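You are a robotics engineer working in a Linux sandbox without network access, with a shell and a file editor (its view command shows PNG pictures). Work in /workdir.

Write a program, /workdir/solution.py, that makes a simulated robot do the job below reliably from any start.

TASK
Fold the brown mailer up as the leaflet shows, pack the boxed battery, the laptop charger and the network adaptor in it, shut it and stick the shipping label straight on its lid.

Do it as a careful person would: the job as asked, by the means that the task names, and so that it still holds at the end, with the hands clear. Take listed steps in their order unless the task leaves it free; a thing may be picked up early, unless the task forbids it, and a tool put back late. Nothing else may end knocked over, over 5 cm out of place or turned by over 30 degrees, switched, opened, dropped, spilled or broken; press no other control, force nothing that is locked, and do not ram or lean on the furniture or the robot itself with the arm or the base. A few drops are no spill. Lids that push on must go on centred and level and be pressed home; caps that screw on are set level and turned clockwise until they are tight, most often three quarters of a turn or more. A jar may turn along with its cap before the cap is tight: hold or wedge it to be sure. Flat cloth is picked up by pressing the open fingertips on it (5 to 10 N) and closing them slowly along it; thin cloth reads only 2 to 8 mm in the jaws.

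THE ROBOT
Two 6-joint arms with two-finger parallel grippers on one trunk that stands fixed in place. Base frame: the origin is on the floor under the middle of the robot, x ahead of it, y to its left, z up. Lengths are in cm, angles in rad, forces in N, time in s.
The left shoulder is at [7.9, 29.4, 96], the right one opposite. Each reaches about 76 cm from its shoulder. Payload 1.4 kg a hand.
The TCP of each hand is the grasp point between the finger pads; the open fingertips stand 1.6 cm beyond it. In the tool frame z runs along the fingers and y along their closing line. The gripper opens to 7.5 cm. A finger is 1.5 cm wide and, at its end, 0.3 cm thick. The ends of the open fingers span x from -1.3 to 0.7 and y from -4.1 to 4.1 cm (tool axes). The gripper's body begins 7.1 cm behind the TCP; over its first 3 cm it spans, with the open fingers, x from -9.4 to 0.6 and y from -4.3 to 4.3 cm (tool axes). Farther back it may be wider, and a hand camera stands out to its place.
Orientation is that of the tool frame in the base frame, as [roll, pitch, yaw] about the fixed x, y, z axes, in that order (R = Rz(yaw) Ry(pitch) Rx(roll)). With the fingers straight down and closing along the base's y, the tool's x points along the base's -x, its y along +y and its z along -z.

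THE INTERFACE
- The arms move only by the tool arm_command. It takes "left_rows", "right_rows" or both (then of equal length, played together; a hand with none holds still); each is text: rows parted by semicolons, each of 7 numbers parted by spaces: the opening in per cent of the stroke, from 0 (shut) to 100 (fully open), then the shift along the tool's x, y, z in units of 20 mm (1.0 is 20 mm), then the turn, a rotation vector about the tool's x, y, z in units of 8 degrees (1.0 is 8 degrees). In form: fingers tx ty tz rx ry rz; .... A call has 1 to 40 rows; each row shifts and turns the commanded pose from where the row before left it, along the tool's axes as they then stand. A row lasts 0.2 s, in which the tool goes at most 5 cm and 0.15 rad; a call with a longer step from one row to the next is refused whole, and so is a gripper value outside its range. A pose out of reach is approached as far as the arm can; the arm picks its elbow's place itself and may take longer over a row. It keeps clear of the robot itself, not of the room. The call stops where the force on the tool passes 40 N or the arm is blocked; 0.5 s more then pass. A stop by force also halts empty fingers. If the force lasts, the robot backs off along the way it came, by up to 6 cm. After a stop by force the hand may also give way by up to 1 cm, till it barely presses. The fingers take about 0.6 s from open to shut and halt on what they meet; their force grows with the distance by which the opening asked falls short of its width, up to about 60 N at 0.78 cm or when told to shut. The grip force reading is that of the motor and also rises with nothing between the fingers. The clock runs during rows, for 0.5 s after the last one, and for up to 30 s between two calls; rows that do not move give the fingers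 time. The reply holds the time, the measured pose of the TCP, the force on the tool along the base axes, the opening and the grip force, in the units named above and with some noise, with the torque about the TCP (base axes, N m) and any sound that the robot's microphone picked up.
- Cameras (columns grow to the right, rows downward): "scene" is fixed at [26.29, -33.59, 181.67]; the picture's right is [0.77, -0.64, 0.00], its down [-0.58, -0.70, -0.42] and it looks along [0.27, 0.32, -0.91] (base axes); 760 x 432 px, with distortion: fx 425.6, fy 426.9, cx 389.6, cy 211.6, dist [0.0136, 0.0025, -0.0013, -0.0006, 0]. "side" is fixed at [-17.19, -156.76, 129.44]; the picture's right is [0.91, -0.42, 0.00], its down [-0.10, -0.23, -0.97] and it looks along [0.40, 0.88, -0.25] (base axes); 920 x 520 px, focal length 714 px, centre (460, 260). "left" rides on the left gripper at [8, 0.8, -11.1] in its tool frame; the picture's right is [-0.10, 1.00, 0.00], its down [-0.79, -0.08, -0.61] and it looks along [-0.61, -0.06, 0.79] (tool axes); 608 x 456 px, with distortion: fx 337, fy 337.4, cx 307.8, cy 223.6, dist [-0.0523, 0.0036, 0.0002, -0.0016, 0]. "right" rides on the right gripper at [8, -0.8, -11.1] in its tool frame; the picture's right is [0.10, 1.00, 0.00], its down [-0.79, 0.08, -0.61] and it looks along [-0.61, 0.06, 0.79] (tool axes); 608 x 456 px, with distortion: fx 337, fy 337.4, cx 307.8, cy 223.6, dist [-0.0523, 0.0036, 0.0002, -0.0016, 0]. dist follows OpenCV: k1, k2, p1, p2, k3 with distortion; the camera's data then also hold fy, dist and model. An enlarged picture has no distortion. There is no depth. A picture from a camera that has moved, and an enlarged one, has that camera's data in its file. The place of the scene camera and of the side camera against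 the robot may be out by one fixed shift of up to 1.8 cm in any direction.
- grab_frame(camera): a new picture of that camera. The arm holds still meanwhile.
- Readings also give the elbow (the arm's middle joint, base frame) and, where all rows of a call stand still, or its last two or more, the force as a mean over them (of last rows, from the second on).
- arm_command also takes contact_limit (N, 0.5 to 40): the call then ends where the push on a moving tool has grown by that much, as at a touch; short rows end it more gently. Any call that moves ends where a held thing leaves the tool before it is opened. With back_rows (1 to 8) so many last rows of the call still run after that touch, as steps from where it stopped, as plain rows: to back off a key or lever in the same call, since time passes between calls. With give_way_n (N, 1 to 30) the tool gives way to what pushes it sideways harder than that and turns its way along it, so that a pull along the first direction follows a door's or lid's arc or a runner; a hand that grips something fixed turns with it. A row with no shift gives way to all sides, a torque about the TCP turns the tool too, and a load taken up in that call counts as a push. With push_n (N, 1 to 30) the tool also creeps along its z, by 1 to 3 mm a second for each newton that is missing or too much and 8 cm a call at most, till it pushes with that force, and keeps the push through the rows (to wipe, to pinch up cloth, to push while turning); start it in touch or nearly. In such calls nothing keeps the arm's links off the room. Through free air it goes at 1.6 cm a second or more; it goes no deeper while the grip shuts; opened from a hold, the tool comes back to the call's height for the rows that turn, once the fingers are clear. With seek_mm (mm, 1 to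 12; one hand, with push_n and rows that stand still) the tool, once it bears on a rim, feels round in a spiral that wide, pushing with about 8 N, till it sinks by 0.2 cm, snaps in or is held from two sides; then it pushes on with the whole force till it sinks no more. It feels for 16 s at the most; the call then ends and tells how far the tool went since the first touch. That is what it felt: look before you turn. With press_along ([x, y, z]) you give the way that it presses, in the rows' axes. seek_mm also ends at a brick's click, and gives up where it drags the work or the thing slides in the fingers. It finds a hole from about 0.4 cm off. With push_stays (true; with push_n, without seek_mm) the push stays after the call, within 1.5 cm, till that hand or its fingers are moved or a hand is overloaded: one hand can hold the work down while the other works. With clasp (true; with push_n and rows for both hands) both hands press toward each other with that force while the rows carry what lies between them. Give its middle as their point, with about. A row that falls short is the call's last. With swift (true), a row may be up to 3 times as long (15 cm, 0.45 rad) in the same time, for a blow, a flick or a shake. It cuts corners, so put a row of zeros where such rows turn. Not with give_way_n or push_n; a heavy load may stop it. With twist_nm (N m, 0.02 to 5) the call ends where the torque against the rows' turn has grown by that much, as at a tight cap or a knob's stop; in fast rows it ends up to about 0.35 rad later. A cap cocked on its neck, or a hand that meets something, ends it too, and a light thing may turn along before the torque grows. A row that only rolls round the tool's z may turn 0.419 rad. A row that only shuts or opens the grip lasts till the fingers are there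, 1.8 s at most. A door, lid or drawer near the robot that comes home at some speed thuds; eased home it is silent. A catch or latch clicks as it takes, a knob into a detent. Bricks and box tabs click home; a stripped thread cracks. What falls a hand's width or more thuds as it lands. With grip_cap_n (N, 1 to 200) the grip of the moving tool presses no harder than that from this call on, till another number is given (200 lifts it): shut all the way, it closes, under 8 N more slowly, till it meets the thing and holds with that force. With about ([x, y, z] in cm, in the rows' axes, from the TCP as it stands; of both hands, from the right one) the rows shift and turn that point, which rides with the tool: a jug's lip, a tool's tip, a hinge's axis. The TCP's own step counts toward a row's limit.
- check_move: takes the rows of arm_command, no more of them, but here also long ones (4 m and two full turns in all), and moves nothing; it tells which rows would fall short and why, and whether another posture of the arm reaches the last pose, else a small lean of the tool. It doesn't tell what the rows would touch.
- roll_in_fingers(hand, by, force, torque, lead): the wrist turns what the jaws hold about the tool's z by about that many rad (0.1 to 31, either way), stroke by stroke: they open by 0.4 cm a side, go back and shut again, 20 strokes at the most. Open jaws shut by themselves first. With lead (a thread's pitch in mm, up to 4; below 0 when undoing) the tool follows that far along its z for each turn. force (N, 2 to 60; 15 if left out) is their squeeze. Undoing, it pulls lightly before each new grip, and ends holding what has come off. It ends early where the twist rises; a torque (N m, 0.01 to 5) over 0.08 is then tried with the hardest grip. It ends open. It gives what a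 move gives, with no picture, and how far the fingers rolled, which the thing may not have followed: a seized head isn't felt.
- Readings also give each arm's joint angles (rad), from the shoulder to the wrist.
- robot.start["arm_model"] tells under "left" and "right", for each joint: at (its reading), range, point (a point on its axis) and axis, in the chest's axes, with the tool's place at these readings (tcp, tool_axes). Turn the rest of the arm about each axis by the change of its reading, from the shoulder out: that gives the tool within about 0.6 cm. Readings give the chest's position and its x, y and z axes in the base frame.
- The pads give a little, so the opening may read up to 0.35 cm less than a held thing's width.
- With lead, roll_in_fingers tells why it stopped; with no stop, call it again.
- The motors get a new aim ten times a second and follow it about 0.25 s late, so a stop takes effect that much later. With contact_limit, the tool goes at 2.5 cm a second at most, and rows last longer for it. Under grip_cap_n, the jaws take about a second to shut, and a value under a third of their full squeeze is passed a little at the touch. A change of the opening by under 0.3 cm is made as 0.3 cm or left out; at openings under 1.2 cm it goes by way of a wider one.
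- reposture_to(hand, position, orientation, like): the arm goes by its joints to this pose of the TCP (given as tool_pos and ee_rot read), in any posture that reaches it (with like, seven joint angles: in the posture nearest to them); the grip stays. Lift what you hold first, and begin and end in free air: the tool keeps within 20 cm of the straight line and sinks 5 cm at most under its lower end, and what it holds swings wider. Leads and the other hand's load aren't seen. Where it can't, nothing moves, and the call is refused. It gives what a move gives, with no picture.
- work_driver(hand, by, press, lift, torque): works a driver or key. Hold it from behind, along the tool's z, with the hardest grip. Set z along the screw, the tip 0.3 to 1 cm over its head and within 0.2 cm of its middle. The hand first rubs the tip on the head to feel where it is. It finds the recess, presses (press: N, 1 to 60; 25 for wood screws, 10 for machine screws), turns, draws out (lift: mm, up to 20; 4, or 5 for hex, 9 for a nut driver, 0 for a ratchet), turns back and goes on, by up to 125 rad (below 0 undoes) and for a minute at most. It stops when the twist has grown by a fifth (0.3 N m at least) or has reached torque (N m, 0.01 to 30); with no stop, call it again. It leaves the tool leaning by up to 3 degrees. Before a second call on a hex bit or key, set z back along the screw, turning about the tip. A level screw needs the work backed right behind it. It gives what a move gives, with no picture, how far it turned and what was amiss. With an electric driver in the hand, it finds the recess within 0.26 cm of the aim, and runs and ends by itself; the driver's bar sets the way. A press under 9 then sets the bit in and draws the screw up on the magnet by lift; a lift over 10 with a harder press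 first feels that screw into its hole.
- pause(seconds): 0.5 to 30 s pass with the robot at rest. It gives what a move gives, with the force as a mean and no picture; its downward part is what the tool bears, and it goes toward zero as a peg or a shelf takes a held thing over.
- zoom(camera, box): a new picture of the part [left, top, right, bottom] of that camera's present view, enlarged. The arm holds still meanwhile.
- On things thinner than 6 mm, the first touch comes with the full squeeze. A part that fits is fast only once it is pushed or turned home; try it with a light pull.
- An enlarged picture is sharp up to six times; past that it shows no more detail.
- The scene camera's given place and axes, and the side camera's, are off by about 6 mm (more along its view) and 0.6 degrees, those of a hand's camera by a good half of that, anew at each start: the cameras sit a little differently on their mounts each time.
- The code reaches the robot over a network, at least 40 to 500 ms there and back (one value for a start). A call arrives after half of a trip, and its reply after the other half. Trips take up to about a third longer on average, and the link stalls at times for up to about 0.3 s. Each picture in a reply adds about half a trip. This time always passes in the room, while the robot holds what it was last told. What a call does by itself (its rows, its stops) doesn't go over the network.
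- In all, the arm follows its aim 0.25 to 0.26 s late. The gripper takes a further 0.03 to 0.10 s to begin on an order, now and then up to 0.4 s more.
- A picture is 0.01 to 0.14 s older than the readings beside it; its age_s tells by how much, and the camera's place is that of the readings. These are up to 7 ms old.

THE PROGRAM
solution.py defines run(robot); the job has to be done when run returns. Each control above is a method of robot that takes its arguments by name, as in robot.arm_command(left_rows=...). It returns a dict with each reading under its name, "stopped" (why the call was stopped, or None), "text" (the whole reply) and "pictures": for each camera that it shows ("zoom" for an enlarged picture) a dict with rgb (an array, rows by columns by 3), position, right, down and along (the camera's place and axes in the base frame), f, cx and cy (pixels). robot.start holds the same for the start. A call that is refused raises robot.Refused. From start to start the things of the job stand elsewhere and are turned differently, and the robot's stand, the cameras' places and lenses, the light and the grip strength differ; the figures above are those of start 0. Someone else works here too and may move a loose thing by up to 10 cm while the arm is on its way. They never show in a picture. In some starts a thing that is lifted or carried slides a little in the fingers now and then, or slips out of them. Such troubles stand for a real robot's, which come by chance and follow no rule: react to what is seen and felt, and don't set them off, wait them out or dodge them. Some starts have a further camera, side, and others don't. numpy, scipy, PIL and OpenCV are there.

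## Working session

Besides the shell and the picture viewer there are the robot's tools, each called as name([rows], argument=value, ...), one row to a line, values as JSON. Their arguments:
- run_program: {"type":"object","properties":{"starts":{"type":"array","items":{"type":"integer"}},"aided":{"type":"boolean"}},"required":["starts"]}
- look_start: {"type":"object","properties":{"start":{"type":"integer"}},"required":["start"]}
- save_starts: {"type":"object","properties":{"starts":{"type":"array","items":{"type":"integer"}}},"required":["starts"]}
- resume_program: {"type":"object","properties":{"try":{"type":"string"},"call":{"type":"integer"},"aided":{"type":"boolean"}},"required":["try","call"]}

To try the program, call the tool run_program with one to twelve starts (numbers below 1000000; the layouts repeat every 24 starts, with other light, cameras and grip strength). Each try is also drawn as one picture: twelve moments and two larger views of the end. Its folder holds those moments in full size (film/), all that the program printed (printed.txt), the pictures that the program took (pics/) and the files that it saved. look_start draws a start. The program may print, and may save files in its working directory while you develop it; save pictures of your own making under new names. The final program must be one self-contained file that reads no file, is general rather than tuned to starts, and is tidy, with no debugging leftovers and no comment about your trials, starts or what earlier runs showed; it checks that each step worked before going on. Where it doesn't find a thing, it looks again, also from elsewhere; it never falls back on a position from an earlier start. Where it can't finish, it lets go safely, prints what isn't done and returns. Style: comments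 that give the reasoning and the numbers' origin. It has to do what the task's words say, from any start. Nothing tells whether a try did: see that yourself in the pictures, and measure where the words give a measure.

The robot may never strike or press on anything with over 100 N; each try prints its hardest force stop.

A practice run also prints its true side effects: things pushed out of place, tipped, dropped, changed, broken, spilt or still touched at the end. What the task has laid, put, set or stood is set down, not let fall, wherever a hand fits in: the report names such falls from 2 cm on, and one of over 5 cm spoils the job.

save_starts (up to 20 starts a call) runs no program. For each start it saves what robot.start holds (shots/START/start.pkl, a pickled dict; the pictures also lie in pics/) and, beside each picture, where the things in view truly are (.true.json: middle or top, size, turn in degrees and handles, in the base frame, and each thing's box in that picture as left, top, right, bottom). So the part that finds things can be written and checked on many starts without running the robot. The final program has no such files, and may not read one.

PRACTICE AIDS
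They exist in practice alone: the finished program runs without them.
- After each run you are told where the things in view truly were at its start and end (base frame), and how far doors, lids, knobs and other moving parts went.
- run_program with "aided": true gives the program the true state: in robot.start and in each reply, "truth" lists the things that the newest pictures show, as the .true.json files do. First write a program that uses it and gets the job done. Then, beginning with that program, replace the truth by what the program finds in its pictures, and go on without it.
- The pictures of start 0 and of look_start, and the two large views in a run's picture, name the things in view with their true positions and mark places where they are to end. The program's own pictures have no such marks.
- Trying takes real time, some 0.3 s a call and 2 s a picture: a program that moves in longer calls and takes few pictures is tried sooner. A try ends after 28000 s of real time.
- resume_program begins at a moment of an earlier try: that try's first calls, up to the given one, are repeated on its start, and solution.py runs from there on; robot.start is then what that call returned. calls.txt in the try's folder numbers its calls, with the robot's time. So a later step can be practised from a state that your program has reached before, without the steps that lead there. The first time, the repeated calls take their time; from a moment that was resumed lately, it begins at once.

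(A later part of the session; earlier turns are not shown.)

```bash
cd /workdir; cat src/25_body.py src/30_motion.py
```

```text
# ---------------------------------------------------------------------------
# The robot's shape as balls (x, y, z, radius), for keeping clear of things
# ---------------------------------------------------------------------------
def ball_row(a, b, radius, gap=None):
    a, b = np.array(a, float), np.array(b, float)
    n = math.ceil(np.linalg.norm(b - a) / (gap or radius)) + 1
    return np.column_stack([np.linspace(a, b, n), np.full(n, radius)])


def finger_balls():
    """One finger with its pad at y = 0: a triangular plate that thickens toward the hand."""
    rows = []
    for z in (1.45, 1.0, 0.5, 0.0, -0.6, -1.2, -2.0, -2.8, -3.6, -4.4, -5.3):
        r = np.interp(z, (-5.7, -1.2, 1.6), (2.5, 0.7, 0.3)) / 2
        back = np.interp(z, (-5.5, -3.9, 1.6), (-9.4, -5.5, -0.5))
        rows.append(ball_row((0.65 - r, r, z), (back + r, r, z), r, max(0.6, 1.5 * r)))
    return np.vstack(rows)


FINGER = finger_balls()
PALM = np.vstack([ball_row((-0.6, y, -7.6), (-8.2, y, -7.6), 1.35, 1.9) for y in (-3.1, -1.0, 1.0, 3.1)]
                 + [ball_row((-4.4, 0, -10.5), (-4.4, 0, -14.5), 3.2, 2.0),
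                    ball_row((-8.6, 0, -9.8), (-8.6, 0, -10.2), 1.5),
                    ball_row((-1.0, 0, -11.5), (7.0, 0, -11.5), 0.8, 1.2)])


def hand_balls(side, opening):
    """In the tool's frame; opening in per cent."""
    one = FINGER + (0, opening * 0.0375, 0, 0)
    camera = [[8.5, 0.8 if side == "left" else -0.8, -11.6, 2.0]]
    return np.vstack([one, one * (1, -1, 1, 1), PALM, camera])


def placed(T, balls):
    return np.column_stack([apply(T, balls[:, :3]), balls[:, 3]])


WRIST = np.vstack([ball_row((0, 0, -1.5), (0, 0, 0), 3.4), ball_row((-3.0, 0, 0), (-7.0, 0, 0), 3.3)])
WRIST_LINK = np.vstack([ball_row((0, -1.5, 0), (0, 1.5, 0), 3.8), ball_row((-2.5, 0, 2.0), (-4.5, 0, 5.0), 3.0)])
FOREARM = ball_row((-6.0, 0, 3.0), (-6.0, 0, 22.0), 3.4)


UPPER_ARM = ball_row((0, 0, 0), (0, 0, 26.4), 5.5)


def arm_balls(side, q, hand):
    """Hand (given in the tool's frame), wrist and forearm in the base frame."""
    frames = chain(side, q)
    wrist = pose(frames[3][:3, :3], frames[4][:3, 3])
    return np.vstack([placed(frames[6], hand), placed(wrist, WRIST),
                      placed(frames[3], WRIST_LINK), placed(frames[2], FOREARM)])


def gap_between(a, b):
    return (cdist(a[:, :3], b[:, :3]) - a[:, 3:] - b[:, 3]).min()


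def gap_to_trunk(balls):
    """The slab that carries the arms and the arms' feet, as large as check_move takes them."""
    x, y, z, r = balls.T
    slab = np.hypot(np.maximum(x - 16, 0), np.maximum(np.maximum(z - 86, 78 - z), 0))
    foot = np.hypot(np.maximum(np.hypot(x - 6, abs(y) - 30) - 13, 0), np.maximum(np.maximum(z - 94, 80 - z), 0))
    return (np.minimum(slab, foot) - r).min()


# ---------------------------------------------------------------------------
# Moving the arms. Their joints are springs, so a push is made by commanding
# each joint past its place by the torque wanted over its stiffness.
# ---------------------------------------------------------------------------
STIFFNESS = np.array([80.0, 80.0, 80.0, 10.0, 10.0, 10.0])  # N m/rad, from the tool's give against the table
TIP = np.array([0.0, 0.0, 1.6])
STROKE = 0.075  # cm of opening for one per cent
NO_PUSH = np.zeros(6)
LEVERS = np.array([45.0, 45.0, 35.0, 22.0, 18.0, 12.0])  # about how many cm the hand goes for a radian of each joint


def jacobian(side, q):
    """Metres that the fingertips move, and hundredths of a radian that they turn, for a radian of each joint."""
    frames = chain(side, q)
    tip = apply(frames[-1], TIP)
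    axes = np.array([F[:3, :3] @ axis for F, axis in zip(frames, JOINT_AXES)])
    return np.hstack([np.cross(axes, [tip - F[:3, 3] for F in frames[:6]]), axes]).T / 100


def wrench(T, force, point):
    """A force at a point of the tool, as a force at the fingertips and a moment (N cm)."""
    return np.concatenate([force, np.cross(T[:3, :3] @ (point - TIP), force)])


class Calibration:
    """How an arm truly stands: zero errors of its joints, a small tilt and shift of its foot,
    and the seat of its camera. The spreads follow the errors that the robot's description names."""
    SPREAD = np.array([rad(2)] * 6 + [rad(0.7)] * 2 + [0.7] * 3 + [rad(0.25)] * 3 + [0.2] * 3)

    def __init__(self, side, x=np.zeros(17)):
        self.side, self.x, self.offsets = side, x, x[:6]
        self.foot = shifted(about(SHOULDER[side], [x[6], x[7], 0]), x[8:11])
        self.seat = pose(rot(x[11:14]), x[14:17])

    def true_pose(self, reading):
        return self.foot @ chain(self.side, solve_arm(self.side, reading)[0] + self.offsets)[-1]

    def camera_pose(self, reading, given):
        return self.true_pose(reading) @ inv(reading) @ given @ self.seat

    def command(self, T, push):
        q = solve_arm(self.side, inv(self.foot) @ T)[0] - self.offsets
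        if push.any():
            q = q + jacobian(self.side, q).T @ push / STIFFNESS
        return chain(self.side, np.clip(q, JOINT_LOW + 0.02, JOINT_HIGH - 0.02))[-1]


class Halted(Trouble):
    """The robot ended a move early."""


class Arms:
    """A waypoint is a true tool pose, or a tuple of that, a push (N; None for none) and perhaps an opening (%)."""

    def __init__(self, robot):
        self.robot, self.reply, self.clicked = robot, robot.start, False
        self.cal = {s: Calibration(s) for s in SIDES}
        self.cmd = {s: self.reading(s) for s in SIDES}
        self.aim = dict(self.cmd)
        self.push = {s: NO_PUSH for s in SIDES}
        self.opening = {s: min(self.width(s) / STROKE, 100) for s in SIDES}

    def reading(self, side):
        R = Rotation.from_euler("xyz", self.reply[side + "_ee_rot"]).as_matrix()
        return pose(R, self.reply[side + "_tool_pos"])

    def at(self, side):
        return self.cal[side].true_pose(self.reading(side))

    def lag(self, side, tip=TIP):
        """From where a point of the tool is to where it should be."""
        return apply(self.aim[side], tip) - apply(self.at(side), tip)

    def width(self, side):
        return self.reply[side + "_gripper_width"]

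    def calibrate(self, side, cal):
        self.cal[side] = cal
        self.aim[side] = cal.true_pose(self.cmd[side])

    def note(self, reply):
        self.reply = reply
        self.clicked |= bool(re.search("heard.*click", reply["text"]))

    def wait(self, seconds):
        self.note(self.robot.pause(seconds=seconds))

    def relax(self, side):
        """Rows are steps from the last command, which is unknown after a stop; this names an absolute pose again."""
        T = self.reading(side)
        try:
            self.note(self.robot.reposture_to(hand=side, position=T[:3, 3].tolist(),
                                              orientation=Rotation.from_matrix(T[:3, :3]).as_euler("xyz").tolist()))
        except self.robot.Refused:
            pass
        self.cmd[side], self.aim[side], self.push[side] = T, self.cal[side].true_pose(T), NO_PUSH

    def steps(self, side, waypoints, speed, opening=None):
        """Waypoints cut up into (pose, push, opening) for each row of 0.2 s."""
        out, A, F = [], self.aim[side], self.push[side]
        g = self.opening[side] if opening is None else opening
        for waypoint in waypoints:
            B, G, h = (*waypoint, g)[:3] if isinstance(waypoint, tuple) else (waypoint, None, g)
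            G = NO_PUSH if G is None else np.concatenate([G, np.zeros(6 - len(G))])
            n = math.ceil(max(np.linalg.norm(B[:3, 3] - A[:3, 3]) / (speed * 0.2), np.linalg.norm((G - F)[:3]) / 2.5,
                              np.linalg.norm(rotvec(A[:3, :3].T @ B[:3, :3])) / min(0.13, 0.03 + speed * 0.01),
                              abs(h - g) / 12, 1) - 1e-6)
            out += [(blend(A, B, t), F + (G - F) * t, g + (h - g) * t) for t in np.arange(1, n + 1) / n]
            A, F, g = B, G, h
        return out

    def send(self, todo, options):
        """One call with as many of the steps as fit; gives the number of the step that each row belongs to."""
        rows, owners = {s: [] for s in todo[0]}, []
        for k, step in enumerate(todo):
            goals = {s: self.cal[s].command(T, push) for s, (T, push, _) in step.items()}
            # The interface takes 40 rows of up to 5 cm and 0.15 rad.
            n = math.ceil(max(max(np.linalg.norm(D[:3, 3]) / 4.5, np.linalg.norm(rotvec(D[:3, :3])) / 0.14, 1)
                              for D in (inv(self.cmd[s]) @ goal for s, goal in goals.items())))
            if owners and len(owners) + n > 40:
                break
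            for s, goal in goals.items():
                for left in range(n, 0, -1):
                    D = inv(self.cmd[s]) @ blend(self.cmd[s], goal, 1 / left)
                    row = [np.clip(step[s][2], 0, 100), *(D[:3, 3] / 2.0), *(rotvec(D[:3, :3]) / rad(8))]
                    rows[s].append(" ".join("%.5f" % v for v in row))
                    self.cmd[s] = self.cmd[s] @ D
                self.cmd[s] = goal
                self.aim[s], self.push[s], self.opening[s] = step[s]
            owners += [k] * n
        self.note(self.robot.arm_command(**{s + "_rows": ";".join(r) for s, r in rows.items()}, **options))
        return owners

    def play(self, plans, carrying=False, **options):
        todo = [{s: plan[min(k, len(plan) - 1)] for s, plan in plans.items()}
                for k in range(max(map(len, plans.values())))]
        while todo:
            owners = self.send(todo, options)
            stopped = self.reply["stopped"] or ("a row fell short" if "short" in self.reply["text"] else None)
            if not stopped:
                todo = todo[owners[-1] + 1:]
            elif "left the tool" in stopped and not carrying:
                # The robot takes a panel that springs off a finger for a lost load. Both arms then stand
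                # where they stopped, so the idle one has to take up its push again.
                row = re.search(r"row (\d+)", stopped)
                done = owners[min(int(row.group(1)), len(owners)) - 1 if row else -1]
                idle = {s: (self.aim[s], self.push[s], self.opening[s]) for s in SIDES}
                todo = [{**idle, **step} for step in todo[done:]]
                self.cmd = {s: self.reading(s) for s in SIDES}
            else:
                for s in SIDES:
                    self.relax(s)
                raise Halted(stopped)

    def move(self, side, waypoints, speed=15, opening=None, **options):
        self.play({side: self.steps(side, waypoints, speed, opening)}, **options)

    def move_both(self, waypoints_of, speed=15, opening=None):
        self.play({s: self.steps(s, waypoints_of(s), speed, opening) for s in SIDES})

    def set_opening(self, side, opening, rows=3, **options):
        self.move(side, [(self.aim[side], self.push[side])] * rows, opening=opening, **options)

    def settle(self, side, **options):
        """Take out the arm's sag and the lag from its friction; gives the push that does it."""
        for _ in range(2):
            lag = self.lag(side)
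            if np.linalg.norm(lag) > 0.15:
                self.move(side, [(self.aim[side], self.push[side][:3] + lag * (2, 2, 3.5))] * 2, **options)
        return self.push[side][:3]

    def balls(self, side):
        """Where the arm is now."""
        return arm_balls(side, solve_arm(side, self.at(side))[0], hand_balls(side, self.width(side) / STROKE))
```

```bash
cd /workdir; cat src/28_vision.py src/40_cell.py
```

```text
# ---------------------------------------------------------------------------
# Pictures
# ---------------------------------------------------------------------------
TABLE_COLOUR = np.array([86, 112, 130], np.float32)


class View:
    """An undistorted picture with its camera's pose T (x right, y down, z along).
    Its maps are +1 where a pixel surely shows that stuff, -1 where it surely doesn't, and 0 where it can't tell."""

    def __init__(self, picture):
        u, _, vt = np.linalg.svd(np.column_stack([picture["right"], picture["down"], picture["along"]]))
        self.T = pose(u @ vt, picture["position"])
        self.f = np.array([picture["f"], picture.get("fy", picture["f"])], float)
        self.c = np.array([picture["cx"], picture["cy"]], float) - 0.5
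        rgb = np.asarray(picture["rgb"], np.float32)
        self.size = np.array(rgb.shape[1::-1])
        K = np.array([[self.f[0], 0, self.c[0]], [0, self.f[1], self.c[1]], [0, 0, 1]])
        dist = np.array(picture.get("dist", np.zeros(5)), float)
        maps = cv2.initUndistortRectifyMap(K, dist, None, K, rgb.shape[1::-1], cv2.CV_32FC1)
        rgb = cv2.GaussianBlur(cv2.remap(rgb, *maps, cv2.INTER_LINEAR, borderMode=cv2.BORDER_REPLICATE), (0, 0), 0.7)
        # The blue table top is the grey card that takes out each camera's brightness and colour cast.
        blue = rgb[..., 2] > 1.25 * rgb[..., 0] + 5
        if blue.mean() > 0.02:
            rgb *= TABLE_COLOUR / np.median(rgb[blue], 0)
        self.bright = rgb.mean(-1)
        # Warmth is +0.2 on cardboard, -0.2 on the table, -0.45 on the battery's blue end and 0 on white and black.
        warm = (rgb[..., 0] - rgb[..., 2]) / (rgb[..., 0] + rgb[..., 2] + 20)
        grey = (0.105 - abs(warm)) / 0.045
        white = np.minimum(grey, (self.bright - 110) / 30)
        stuff = {"card": warm / 0.16, "table": (0.11 - abs(warm + 0.21)) / 0.05, "white": white,
                 "battery": np.maximum(white, (-0.31 - warm) / 0.05), "dark": np.minimum(grey, (125 - self.bright) / 30)}
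        self.maps = {name: np.clip(m, -1, 1) for name, m in stuff.items()}
        self.clear = np.ones_like(warm)

    def project(self, points, T=None):
        P = apply(inv(self.T if T is None else T), points)
        return P[..., :2] / np.maximum(P[..., 2:], 0.5) * self.f + self.c

    def rays(self, pixels):
        n = (pixels - self.c) / self.f
        return np.column_stack([n, np.ones(len(n))]) @ self.T[:3, :3].T

    def scale(self, point):
        """Pixels to a centimetre at that point."""
        return self.f[0] / max(apply(inv(self.T), point)[2], 5.0)

    def hide(self, balls):
        for (*centre, radius), depth in zip(balls, apply(inv(self.T), balls[:, :3])[:, 2]):
            if depth > radius + 2:
                u, v = np.clip(self.project(centre), -4000, 4000)
                cv2.circle(self.clear, (round(u), round(v)), math.ceil(radius * self.f[0] / depth), 0, -1)

    def read(self, image, pixels):
        """An image's values at some pixels; 0 outside of the picture and where the robot is in the way."""
        pixels = np.float32(np.atleast_2d(pixels[..., 0])), np.float32(np.atleast_2d(pixels[..., 1]))
        return cv2.remap(image, *pixels, cv2.INTER_LINEAR) * cv2.remap(self.clear, *pixels, cv2.INTER_NEAREST)

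    def plan(self, stuff, z, centre, half, fineness):
        """A map laid on the level z, seen from above: rows run along x and columns along y."""
        steps = np.arange(-round(half * fineness), round(half * fineness) + 1) / fineness
        grid = np.stack(np.broadcast_arrays(centre[0] + steps[:, None], centre[1] + steps, z), -1)
        return self.read(self.maps[stuff], self.project(grid))

    def outline(self, parts):
        """Points where the parts stand out against their background: each one's part, its place on that part,
        its pixel and the outward direction there."""
        index = np.concatenate([np.full(len(slab.rims), i) for i, (slab, _) in enumerate(parts)])
        local = np.vstack([slab.rims for slab, _ in parts])
        pixels = self.project(np.vstack([apply(T, slab.rims) for slab, T in parts]))
        along = self.project(np.vstack([apply(T, slab.rims + 0.05 * np.tile(slab.along, (2, 1))) for slab, T in parts]))
        middles = self.project(np.array([apply(T, slab.corners.mean(0)) for slab, T in parts]))
        out = (along - pixels)[:, ::-1] * (1, -1)
        out *= (np.sign((out * (pixels - middles[index])).sum(1)) / (np.linalg.norm(out, axis=1) + 1e-9))[:, None]
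        keep = np.flatnonzero(self.read(self.clear, pixels)[0] > 0.9)
        for beyond in (0.3, 4):
            keep = keep[np.isinf(first_hit(self.T[:3, 3], self.rays(pixels[keep] + out[keep] * beyond), planes_of(parts)))]
        return index[keep], local[keep], pixels[keep], out[keep]

    def sightings(self, parts, stuff, reach):
        """The outline, with each pixel moved to the nearest place (within reach, cm) where the stuff truly ends."""
        index, local, pixels, out = self.outline(parts)
        if not len(index):
            return index, local, pixels, out
        n = math.ceil(reach * self.scale(parts[0][1][:3, 3])) + 5
        steps = np.arange(-n, n + 1)
        lines = self.read(self.maps[stuff], pixels[:, None] + out[:, None] * steps[:, None])
        windows = np.lib.stride_tricks.sliding_window_view(lines, 10, axis=1)
        ends = ((windows[..., 4] > 0) & (windows[..., 5] <= 0)
                & (windows[..., :5].max(-1) > 0.5) & (windows[..., 5:].min(-1) < -0.5))
        offsets = steps[4:-5] + windows[..., 4] / np.maximum(windows[..., 4] - windows[..., 5], 1e-6)
        offset = np.take_along_axis(offsets, np.where(ends, abs(offsets), 1e9).argmin(1)[:, None], 1)
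        keep = ends.any(1)
        return index[keep], local[keep], (pixels + out * offset)[keep], out[keep]

    def misfit(self, sightings, parts, T=None):
        """By how many centimetres the parts miss the sightings."""
        index, local, pixels, out = sightings
        frames = np.array([F for _, F in parts])[index]
        points = np.einsum("nij,nj->ni", frames[:, :3, :3], local) + frames[:, :3, 3]
        return ((self.project(points, T) - pixels) * out).sum(1) / self.scale(parts[0][1][:3, 3])

    def agreement(self, parts, stuff, within=0.2):
        """How many points of the parts' outline the picture confirms, and which share of those in view that is."""
        good = (abs(self.misfit(self.sightings(parts, stuff, within), parts)) < within).sum()
        return good, good / max(len(self.outline(parts)[0]), 1)


def fit_outline(views, model, stuff, x, sigma, reaches, prior=None):
    """Fit the numbers x that place the parts model(x), looking ever more closely for their outline."""
    x, sigma = np.array(x, float), np.array(sigma, float)
    prior = x if prior is None else prior
    for reach in reaches:
        seen = [view.sightings(model(x), stuff, reach) for view in views]

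        def residuals(y):
            parts = model(y)
            return np.concatenate([view.misfit(s, parts) for view, s in zip(views, seen)])

        x, spread = adjust(residuals, x, prior, sigma, reach / 5)
    return x, spread


def search(view, patterns, z, centre, half, yaws, fineness):
    """The level pose, within a square, at which patterns fit best, and how well (up to 1).
    A pattern is a stuff with the outlines that it fills; a border 1 cm wide round them has to be free of it."""
    r = math.ceil((max(np.linalg.norm(o, axis=1).max() for _, outlines in patterns for o in outlines) + 1.5) * fineness)
    plans = [view.plan(stuff, z, centre, half + r / fineness, fineness) for stuff, _ in patterns]
    disc = cv2.getStructuringElement(cv2.MORPH_ELLIPSE, (2 * math.ceil(fineness) + 1,) * 2)
    best = (-np.inf, None)
    for yaw in yaws:
        score = 0
        for plan, (_, outlines) in zip(plans, patterns):
            inside = np.zeros((2 * r + 1, 2 * r + 1), np.float32)
            for outline in outlines:
                corners = outline @ rot(UP * yaw)[:2, :2].T * fineness + r
                cv2.fillConvexPoly(inside, np.int32(corners[:, ::-1] * 16), 1, shift=4)
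            border = cv2.dilate(inside, disc) - inside
            score = score + cv2.matchTemplate(plan, inside / inside.sum() - border / border.sum(), cv2.TM_CCORR)
        _, top, _, (j, i) = cv2.minMaxLoc(score / 2 / len(patterns))
        if top > best[0]:
            x, y = np.asarray(centre[:2]) + (np.array([i, j]) - (len(score) - 1) / 2) / fineness
            best = (top, (x, y, yaw))
    return np.array(best[1]), best[0]


# ---------------------------------------------------------------------------
# The work cell: what is known to lie where, looking at it, and getting round it
# ---------------------------------------------------------------------------
def home_pose(side, y=36):
    """High up in front of the arm's own shoulder, where it hides little of the table."""
    return pose(frame([0.2, 0, -1], [-1, 0, 0]), (27, y if side == "left" else -y, 97))


class Cell:
    def __init__(self, robot):
        self.robot, self.arms = robot, Arms(robot)
        self.rng = np.random.default_rng(0)
        self.overhead = View(robot.start["pictures"]["scene"])
        self.overhead_error = np.zeros(6)
        self.table = (20.0, 90.0, -60.0, 60.0)  # least and greatest x and y
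        self.B, self.angles = None, dict.fromkeys(CREASES, 0.0)
        self.items, self.label, self.leaflet = {}, None, []
        self.packed = []
        self.pinching = None  # the hand that holds the mailer by its front wall
        self.holding = None  # the hand that carries an item

    # ----- pictures -----
    def overhead_pose(self, given, error):
        return shifted(about(given[:3, 3], error[:3]), error[3:]) @ given

    def mask_robot(self, view, own=None):
        for side in SIDES:
            upper = placed(chain(side, solve_arm(side, self.arms.at(side))[0])[1], UPPER_ARM)
            view.hide(np.vstack([self.arms.balls(side), upper]) + (0, 0, 0, 0.1 if side == own else 0.8))
        if own:
            view.clear[max(0, round(view.c[1] + 0.31 * view.f[1])):] = 0  # the gripper's rails
        return view

    def look_down(self, points=None):
        """A picture from the scene camera, enlarged to these points."""
        if points is None:
            view = View(self.robot.grab_frame(camera="scene")["pictures"]["scene"])
        else:
            pixels = self.overhead.project(points, self.overhead_pose(self.overhead.T, self.overhead_error))
            low = np.clip(pixels.min(0) - 8, 0, self.overhead.size - 40)
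            high = np.clip(pixels.max(0) + 8, low + 40, self.overhead.size)
            view = View(self.robot.zoom(camera="scene", box=[*low.tolist(), *high.tolist()])["pictures"]["zoom"])
        view.given, view.whole = view.T, points is None
        view.T = self.overhead_pose(view.given, self.overhead_error)
        return self.mask_robot(view)

    def look_from(self, side):
        """A picture from a hand's camera, once the arm has come to rest."""
        self.arms.wait(0.5)
        view = View(self.robot.grab_frame(camera=side)["pictures"][side])
        view.given, view.reading = view.T, self.arms.reading(side)
        view.T = self.arms.cal[side].camera_pose(view.reading, view.given)
        return self.mask_robot(view, side)

    # ----- keeping clear -----
    def fixtures(self):
        return self.leaflet + ([] if self.label is None else feeder_parts(self.label))

    def obstacles(self, without=()):
        parts = self.fixtures() + [(FEEDER, pose())]  # a stand-in on the floor, so that there is always one
        if "label" in without:
            parts = [part for part in parts if part[0] is not LABEL]
        if self.B is not None and "mailer" not in without:
            parts += mailer_parts(self.B, self.angles)
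        return planes_of(parts + [p for name, T in self.items.items() if name not in without for p in item_parts(name, T)])

    def clearance(self, side, opening, without=(), load=None, working=False):
        """A function that tells how far the arm stays from everything, given its joint angles.
        At work the fingertips may touch the table, gaps near them count for more, and the other arm is left out."""
        planes, other = self.obstacles(without), self.arms.balls(OTHER[side])
        hand = np.vstack([hand_balls(side, opening)] + ([] if load is None else [load]))
        from_tips = np.linalg.norm(np.abs(hand[:, :3] - TIP) - (0, opening * STROKE / 2, 0), axis=1)
        from_tips = np.pad(from_tips, (0, len(WRIST) + len(WRIST_LINK) + len(FOREARM)), constant_values=99)
        weight = 1 / np.clip(from_tips / 8, 0.3, 1) if working else 1

        def gap(q):
            balls = arm_balls(side, q, hand)
            _, y, z, r = balls.T
            table = z - r - TABLE_Z + 9 * working * (from_tips < 2)
            # Walls and furniture may stand right beside the table.
            room = 6 + min((y - r).min() - self.table[2], self.table[3] - (y + r).max())
            return min((np.minimum(gaps(balls, planes), table) * weight).min(), gap_to_trunk(balls) + 1, room,
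                       np.inf if working else gap_between(balls, other) - 0.5)
        return gap

    def rater(self, side, opening, without=()):
        """A function that rates working poses by their least margin (cm; 1 rad to a joint's end counts as 15)."""
        gap = self.clearance(side, opening, without, working=True)

        def rate(poses):
            solved = [solve_arm(side, T) for T in poses]
            room = 15 * min(room for _, room in solved)
            return room if room < 0 else min(room, *(gap(q) for q, _ in solved))
        return rate

    def go(self, side, T, opening=None, margin=2.5, speed=22, without=(), load=None):
        """Through free air to a pose, along straight lines in joint space, which never leave the arm's reach."""
        opening = self.arms.opening[side] if opening is None else opening
        gap, start = self.clearance(side, opening, without, load), self.arms.aim[side]
        ends = [solve_arm(side, E)[0] for E in (start, T)]
        if solve_arm(side, T)[1] < 0:
            raise Trouble("the %s hand can't reach its work" % side)
        tight = [gap(q) for q in ends]

        def free(q):
            # Close to either end the way may be as narrow as that end is.
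            return gap(q) > min(margin, *(g - 0.3 + 0.15 * np.linalg.norm((q - e) * LEVERS) for g, e in zip(tight, ends)))

        def line(a, b, step):
            return np.linspace(a, b, math.ceil(np.linalg.norm((b - a) * LEVERS) / step) + 1)[1:]

        nodes = list(ends)
        for E, d in itertools.product((start, T), (3, 7, 14)):
            for way in (UP, -E[:3, 2], UP - E[:3, 2], (-1, 0, 1), (0, 1 if side == "left" else -1, 0.5)):
                nodes.append(solve_arm(side, shifted(E, unit(way) * d))[0])
        nodes.append(solve_arm(side, home_pose(side))[0])
        route = None
        for extra in (0, 80):
            nodes += [nodes[self.rng.integers(len(nodes))] + self.rng.normal(0, 8, 6) / LEVERS for _ in range(extra)]
            nodes = ends + [q for q in nodes[2:] if solve_arm(side, chain(side, q)[-1])[1] > 0.1 and free(q)]
            route = route or cheapest_route(nodes, LEVERS, lambda a, b: all(map(free, line(a, b, 1.5))))
        if route is None:
            raise Trouble("the %s hand finds no free way" % side)
        waypoints = []
        for a, b in zip(route, route[1:]):
            # The arm cuts corners, so it rests for a row at each.
            waypoints += [chain(side, q)[-1] for q in (*line(a, b, speed * 0.19), b)]
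        self.arms.move(side, waypoints + [T], speed, opening, carrying=load is not None)
        if np.linalg.norm(self.arms.lag(side)) > 2:
            self.arms.relax(side)
            raise Halted("the %s hand did not get where it was sent" % side)

    def go_home(self, side):
        if np.linalg.norm(self.arms.aim[side] - home_pose(side)) > 0.1:
            self.go(side, home_pose(side), speed=25)

    def back_off(self):
        """After trouble: let go of everything, and draw both hands out along their fingers and away."""
        self.pinching = None
        for side in SIDES:
            for _ in range(3):
                try:
                    if self.holding == side:
                        self.holding, T = None, self.arms.aim[side]
                        if self.arms.width(side) > 1:
                            down = UP * (TABLE_Z + 0.7 - apply(T, TIP)[2])
                            self.arms.move(side, [shifted(T, down)], 3, contact_limit=12)
                    if self.arms.aim[side][2, 3] < TABLE_Z + 21:
                        self.arms.move(side, [self.arms.at(side)], 6)
                        if self.arms.width(side) > 0.15:
                            self.arms.set_opening(side, min(self.arms.width(side) / STROKE + 15, 100))
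                        T = self.arms.aim[side]
                        self.arms.move(side, [shifted(T, -T[:3, 2] * 3), shifted(T, UP * 2 - T[:3, 2] * 6)], 6)
                    self.go_home(side)
                    break
                except Trouble:
                    continue
```

```bash
cd /workdir; cat src/45_survey.py src/50_hand.py
```

```text
# ---------------------------------------------------------------------------
# Finding the things, and calibrating the cameras and arms on the flat blank
# ---------------------------------------------------------------------------
TABLE_MIDDLE = (50.0, 0.0)
ITEM_STUFF = {"battery": "battery", "charger": "dark", "adaptor": "white"}


def corners_of(parts):
    return np.vstack([apply(T, slab.corners) for slab, T in parts])


def blank_parts(x):
    return mailer_parts(flat_pose(*x, TABLE_Z), {})


def square_round(T, half):
    return T[:3, 3] + np.array([(-1, -1, 0), (1, -1, 0), (1, 1, 0), (-1, 1, 0)]) * half


def level(T):
    return np.array([T[0, 3], T[1, 3], yaw_of(T)])


def cover(view, parts):
    """Leave out of a picture what is explained already."""
    for slab, T in parts:
        hull = cv2.convexHull(np.int32(np.clip(view.project(apply(T, slab.corners)), -4000, 4000)))
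        for stuff in ("white", "battery", "dark"):
            cv2.fillConvexPoly(view.maps[stuff], hull, -1)
            cv2.polylines(view.maps[stuff], [hull], True, -1, math.ceil(view.scale(T[:3, 3])))


def patches(mask, least):
    """Row and column of each pixel in the patches that have so many pixels or more."""
    _, labels, stats, _ = cv2.connectedComponentsWithStats(np.uint8(mask))
    return np.argwhere(mask & (stats[:, cv2.CC_STAT_AREA] >= least)[labels])


def find_table(cell, view):
    blue = cv2.morphologyEx(np.uint8(view.plan("table", TABLE_Z, TABLE_MIDDLE, 75, 3) > 0), cv2.MORPH_OPEN, np.ones((5, 5)))
    points = patches(blue > 0, 1500) / 3 - 75 + TABLE_MIDDLE
    if not len(points):
        raise Trouble("the table is not in view")
    (x0, y0), (x1, y1) = np.percentile(points, (0.3, 99.7), axis=0)
    cell.table = (x0, x1, y0, y1)
    # The standing leaflet is the one large white patch; all that it hides counts as taken.
    x, y = np.mgrid[-150:151, -150:151] / 2 + np.reshape(TABLE_MIDDLE, (2, 1, 1))
    white = (view.plan("white", TABLE_Z, TABLE_MIDDLE, 75, 2) > 0) & (x > x0 + 15) & (x < x1) & (y > y0 + 3) & (y < y1 - 3)
    white = cv2.morphologyEx(np.uint8(white), cv2.MORPH_CLOSE, np.ones((2, 2)))
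    points = patches(white > 0, 700) / 2 - 75 + TABLE_MIDDLE
    cell.leaflet = []
    if len(points):
        hull = cv2.convexHull(np.float32(points))
        outline = next(o for o in (cv2.approxPolyDP(hull, e, True) for e in (0.7, 1.5, 3, 9)) if len(o) <= 12)
        cell.leaflet = [(Slab(outline[:, 0], 30), pose(p=UP * (TABLE_Z + 15)))]


def find_blank(view):
    pattern = [("card", [slab.outline for slab in SLABS.values()])]
    x, _ = search(view, pattern, TABLE_Z, TABLE_MIDDLE, 40, np.radians(np.arange(0, 360, 4)), 1.5)
    x, _ = fit_outline([view], blank_parts, "card", x, (2, 2, 0.1), (2.5, 1.2, 0.6))
    return flat_pose(*x, TABLE_Z) if view.agreement(blank_parts(x), "card", 0.6)[0] > 70 else None


def find_label(view, centre=TABLE_MIDDLE, half=55):
    """The white square that juts out from the dark feeder."""
    beside = [np.array([(s * 4.2, -1), (s * 6, -1), (s * 6, 10.4), (s * 4.2, 10.4)]) for s in (1, -1)]
    behind = np.array([(-6, 4.2), (6, 4.2), (6, 10.4), (-6, 10.4)])
    x, score = search(view, [("white", [LABEL.outline]), ("dark", beside + [behind])], LABEL_Z, centre, half,
                      np.radians(np.arange(0, 360, 6)), 2)

    def model(y):
        return [(LABEL, flat_pose(*y, LABEL_Z))]

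    x, _ = fit_outline([view], model, "white", x, (1, 1, 0.1), (0.9, 0.5, 0.4))
    return flat_pose(*x, LABEL_Z) if score > 0.3 and view.agreement(model(x), "white", 0.35)[0] > 18 else None


def find_item(view, name, centre=TABLE_MIDDLE, half=55, z=TABLE_Z):
    stuff, slab = ITEM_STUFF[name], ITEM_SLABS[name]
    x, score = search(view, [(stuff, [slab.outline])], z + ITEM_SIZES[name][2] * 0.7, centre, half,
                      np.radians(np.arange(0, 180, 6)), 3)

    def model(y):
        return item_parts(name, flat_pose(*y, z))

    x, _ = fit_outline([view], model, stuff, x, (1, 1, 0.15), (1.0, 0.6, 0.5))
    good, share = view.agreement(model(x), stuff, 0.4)
    return flat_pose(*x, z) if score > 0.45 and share > 0.45 and good > len(slab.rim) * 0.4 else None


def mask_known(cell, view):
    """Leave out all that could be taken for an item."""
    x0, x1, y0, y1 = cell.table
    top = view.project([(x0, y0, TABLE_Z), (x1, y0, TABLE_Z), (x1, y1, TABLE_Z), (x0, y1, TABLE_Z)])
    off_table = cv2.fillConvexPoly(np.ones_like(view.clear), np.int32(top), 0) > 0
    for stuff in ITEM_STUFF.values():
        view.maps[stuff][off_table] = -1
    cover(view, [(Slab(slab.outline, 0.1), pose(p=UP * TABLE_Z)) for slab, _ in cell.leaflet] + feeder_parts(cell.label))
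    cover(view, [part for name, T in cell.items.items() for part in item_parts(name, T)])
    cover(view, [(block(19, 9.5, 2), cell.B @ pose(p=UP * 3))] if cell.packed else [])


def survey(cell, view, names):
    """Note where a picture of the table shows the named items."""
    mask_known(cell, view)
    for name in names:
        # A half hidden battery would pass for the adaptor.
        if name not in cell.items and (name != "adaptor" or "battery" in [*cell.items, *cell.packed]):
            T = find_item(view, name)
            if T is not None:
                cell.items[name] = T
                cover(view, item_parts(name, T))


def look_for(cell, found, examine):
    """Go over the table, as a whole and by halves, moving the arms about until they hide nothing."""
    for y in (36, 18, 50, 27):
        for side in sorted(SIDES, key=lambda s: -abs(cell.arms.aim[s][1, 3])):
            cell.go(side, home_pose(side, y), speed=25)
        for middle in (None, 30, -30):
            examine(cell.look_down(middle and square_round(pose(p=(48, middle, TABLE_Z)), 30)))
            if found():
                return


def look_round(cell):
    def missing():
        return ["blank"] * (cell.B is None) + ["label"] * (cell.label is None) + [n for n in ITEM_SIZES if n not in cell.items]

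    def examine(view):
        if cell.B is None and view.whole:
            find_table(cell, view)
            cell.B = find_blank(view)
        if cell.label is None:
            cell.label = find_label(view)
        if cell.label is not None:
            survey(cell, view, ITEM_SIZES)

    cell.B, cell.items, cell.label = None, {}, None
    look_for(cell, lambda: not missing(), examine)
    if missing():
        raise Trouble("not found: " + ", ".join(missing()))


def calibration_poses(cell, side, count):
    """Hand poses that look at the blank from near by and differ in every joint as much as they can."""
    gap, found, rng = cell.clearance(side, 0), [], cell.rng
    for _ in range(4000):
        turn = rng.uniform(-2.2, 2.2)
        R = frame([rng.uniform(-0.7, 1.0), rng.uniform(-1.0, 1.0), -1], [-math.cos(turn), -math.sin(turn), 0])
        sight = R @ unit([-0.45, 0, 0.89])  # the middle of what the fingers leave free of the picture
        target = apply(cell.B, (rng.uniform(-8, 8), rng.uniform(0, 12), 0))
        T = pose(R, target - sight * rng.uniform(26, 40) - R @ (8, 0, -11.1))
        q, room = solve_arm(side, T)
        if sight[2] < -0.65 and room > 0.2 and gap(q) > 6:
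            found.append(q)
        if len(found) == 120:
            break
    if len(found) < count:
        raise Trouble("the %s hand can't look at the blank" % side)
    chosen = [found[0]]
    while len(chosen) < count:
        chosen.append(found[cdist(found, chosen).min(1).argmax()])
    tour = [solve_arm(side, cell.arms.aim[side])[0]]
    while chosen:
        tour.append(chosen.pop(cdist([tour[-1]], chosen, "chebyshev").argmin()))
    return [chain(side, q)[-1] for q in tour[1:]]


def sight_blank(view, B):
    """The blank's outline in a picture whose camera may be several degrees off; None if it doesn't show well."""
    def model(x):
        return mailer_parts(shifted(about(view.T[:3, 3], x[:3]), x[3:]) @ B, {})

    x, _ = fit_outline([view], model, "card", np.zeros(6), [rad(4)] * 3 + [1.5] * 3, (5, 4, 3, 2, 1, 0.5, 0.3))
    good, share = view.agreement(model(x), "card")
    return view.sightings(model(x), "card", 0.25) if good > 45 and share > 0.4 else None


def calibrate(cell):
    """The blank is a large flat target of known shape that all three cameras see. Fitting every picture of it
    at once ties both arms and the scene camera to each other and to the table top."""
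    def from_above():
        view = cell.look_down(corners_of(mailer_parts(cell.B, {})))
        return "scene", view, sight_blank(view, cell.B)

    shots = [from_above()]
    for side in SIDES:
        for T in calibration_poses(cell, side, 8):
            cell.go(side, T, 0, margin=4, speed=25)
            view = cell.look_from(side)
            shots.append((side, view, sight_blank(view, cell.B)))
        cell.go_home(side)
    shots.append(from_above())
    shots = [shot for shot in shots if shot[2] is not None]
    taken = [shot[0] for shot in shots]
    if taken.count("scene") < 2 or min(map(taken.count, SIDES)) < 5:
        raise Trouble("the blank did not show well enough to calibrate")

    def residuals(x):
        parts, cal = blank_parts(x[:3]), {"left": Calibration("left", x[9:26]), "right": Calibration("right", x[26:])}
        return np.concatenate([view.misfit(seen, parts, cell.overhead_pose(view.given, x[3:9]) if camera == "scene"
                                           else cal[camera].camera_pose(view.reading, view.given))
                               for camera, view, seen in shots])

    x = prior = np.concatenate([level(cell.B), np.zeros(40)])
    sigma = np.concatenate([(5, 5, 0.2), [rad(0.5)] * 3, [0.9] * 3, Calibration.SPREAD, Calibration.SPREAD])
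    for scale in (3, 0.5, 0.15, 0.08):
        x, _ = adjust(residuals, x, prior, sigma, scale, 2)
    # If someone has moved the blank meanwhile, no one place of it fits all the pictures.
    errors = np.split(abs(residuals(x)), np.cumsum([len(seen[0]) for _, _, seen in shots])[:-1])
    if max(map(np.median, errors)) > 0.25:
        raise Trouble("the pictures of the blank don't agree")
    cell.B, cell.overhead_error = flat_pose(*x[:3], TABLE_Z), x[3:9]
    cell.arms.calibrate("left", Calibration("left", x[9:26]))
    cell.arms.calibrate("right", Calibration("right", x[26:]))
    return errors


# ---------------------------------------------------------------------------
# Working at the mailer. It is symmetric, so every move is written for the
# right hand in the mailer's frame and is mirrored for the left one. The leans
# come from a search for the most room between hand, panels and joint limits.
# ---------------------------------------------------------------------------
MIRROR, FLIP = np.diag([-1.0, 1, 1, 1]), np.diag([1.0, -1, 1, 1])
X, Y = np.eye(3)[:2]


def axes(tx, ty, az):
    """A lean: the fingers point down, swung tx degrees toward +X and ty toward +Y;
    the camera stands toward the front (az = 0), the right (90) or the left (-90)."""
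    return rot([rad(ty), -rad(tx), 0]) @ frame(-UP, [math.sin(rad(az)), -math.cos(rad(az)), 0])


def tool(point, lean, tip=TIP):
    """The tool's pose that brings a point of it, by default the fingertips, to a point."""
    R = axes(*lean) if np.ndim(lean) == 1 else lean
    return pose(R, point - R @ tip)


def one_finger(point, lean, opening, toward):
    """The same for the pad of the finger that stands toward a direction."""
    return tool(point, lean, TIP + Y * opening * STROKE / 2 * np.sign(tool(point, lean)[:3, 1] @ toward))


def on_panel(name, point, angles):
    return apply(panel_frames(angles)[name], point)


def mirror(side, T):
    return T if side == "right" else MIRROR @ T @ FLIP


class Hand:
    def __init__(self, cell, side):
        self.cell, self.arms, self.side = cell, cell.arms, side

    @property
    def other(self):
        return Hand(self.cell, OTHER[self.side])

    @property
    def aim(self):
        return mirror(self.side, inv(self.cell.B) @ self.arms.aim[self.side])

    @property
    def at(self):
        return mirror(self.side, inv(self.cell.B) @ self.arms.at(self.side))

    def lag(self, tip=TIP):
        return apply(self.aim, tip) - apply(self.at, tip)

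    def own(self, part):
        return self.side + " " + part

    def placed(self, waypoint):
        if not isinstance(waypoint, tuple):
            return self.cell.B @ mirror(self.side, waypoint)
        T, push, *opening = waypoint
        if push is not None:
            push = np.reshape(push, (-1, 3))
            push = push * (1 if self.side == "right" else np.array([[-1, 1, 1], [1, -1, -1]])[:len(push)])
            push = (push @ self.cell.B[:3, :3].T).ravel()
        return (self.placed(T), push, *opening)

    def move(self, waypoints, speed=15, opening=None, **options):
        self.arms.move(self.side, [self.placed(w) for w in waypoints], speed, opening, **options)

    def go(self, T, opening, **options):
        self.cell.go(self.side, self.placed(T), opening, **options)

    def set_opening(self, opening, rows=3, **options):
        self.arms.set_opening(self.side, opening, rows, **options)

    def draw_off(self, step, speed=12):
        """Take the push off, then step away."""
        self.move([self.aim, shifted(self.aim, step)], speed)

    def leave(self, step):
        self.draw_off(step)
        self.cell.go_home(self.side)

    def press(self, T, force, opening=0, above=4):
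        """Hold the card down on the table with the fingertips."""
        self.go(shifted(T, UP * above), opening, margin=1.5)
        self.move([shifted(T, UP * 1.2), T, (T, -force * UP)], 6)


class Fold:
    """Turning a crease with fingertips that bear on one point of a panel beyond it. The moment (N cm) is what
    the crease resists with at a right angle. Card springs back to about 0.57 of the angle it was bent to."""

    def __init__(self, crease, panel, point, leans, moment, rest=(), tip=TIP):
        self.crease, self.panel, self.point, self.leans, self.tip = crease, panel, point, leans, tip
        self.rest = dict(rest)
        _, pivot, axis, _ = PANELS[crease]
        self.force = moment / abs(np.cross([*axis, 0], np.subtract(point, [*pivot, 0]))[2])

    def frame(self, angle):
        return panel_frames({**self.rest, self.crease: angle})[self.panel]

    def pose(self, angle):
        point = apply(self.frame(angle), self.point)
        point[2] = max(point[2], 0.25)
        return tool(point, between(angle, list(self.leans), list(self.leans.values())), self.tip)

    def at(self, angle, effort):
        return self.pose(angle), self.frame(angle)[:3, 2] * self.force * effort

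    def sweep(self, *marks):
        """Waypoints every 6 degrees through marks of (angle, share of the moment)."""
        return [self.at(*mark) for a, b in zip(marks, marks[1:])
                for mark in np.linspace(a, b, int(abs(b[0] - a[0]) / 6) + 2)]

    def lead(self, hand, first, last, efforts, most=14):
        """A sweep in stages, each of which adds to the push what the hand lagged behind in the one before."""
        extra = np.zeros(3)

        def pushed(angle):
            T, push = self.at(angle, np.interp(angle, *efforts))
            push = push + self.frame(angle)[:3, :3] @ extra
            return T, push * min(1, most / np.linalg.norm(push))

        stages = np.linspace(first, last, math.ceil(abs(last - first) / 15) + 1)
        for a, b in zip(stages, stages[1:]):
            for attempt in range(3):
                hand.move([pushed(c) for c in (np.linspace(a, b, 4)[1:] if attempt == 0 else [b])], 8)
                lag = hand.lag(self.tip) @ self.frame(b)[:3, :3]
                extra += 2 * (lag - np.clip(lag, -0.15, 0.15))
                if np.linalg.norm(lag) < 0.6:
                    break


def until(cell, what, done, attempt, look, tries=3):
    """Do a step, look at what came of it, and do it again if need be."""
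    for count in range(tries):
        try:
            attempt(count)
        except Trouble as trouble:
            note("again", what, trouble)
            cell.back_off()
        look()
        if done():
            return
    raise Trouble("could not " + what)


def fold_until(cell, what, least, others, attempt, tries=3):
    """The same for a step that has to leave some creases at no less than some angles, and may move others."""
    def done():
        return least() if callable(least) else all(cell.angles[name] >= angle for name, angle in least.items())

    until(cell, what, done, attempt, lambda: inspect(cell, others if callable(least) else [*least, *others]), tries)
```

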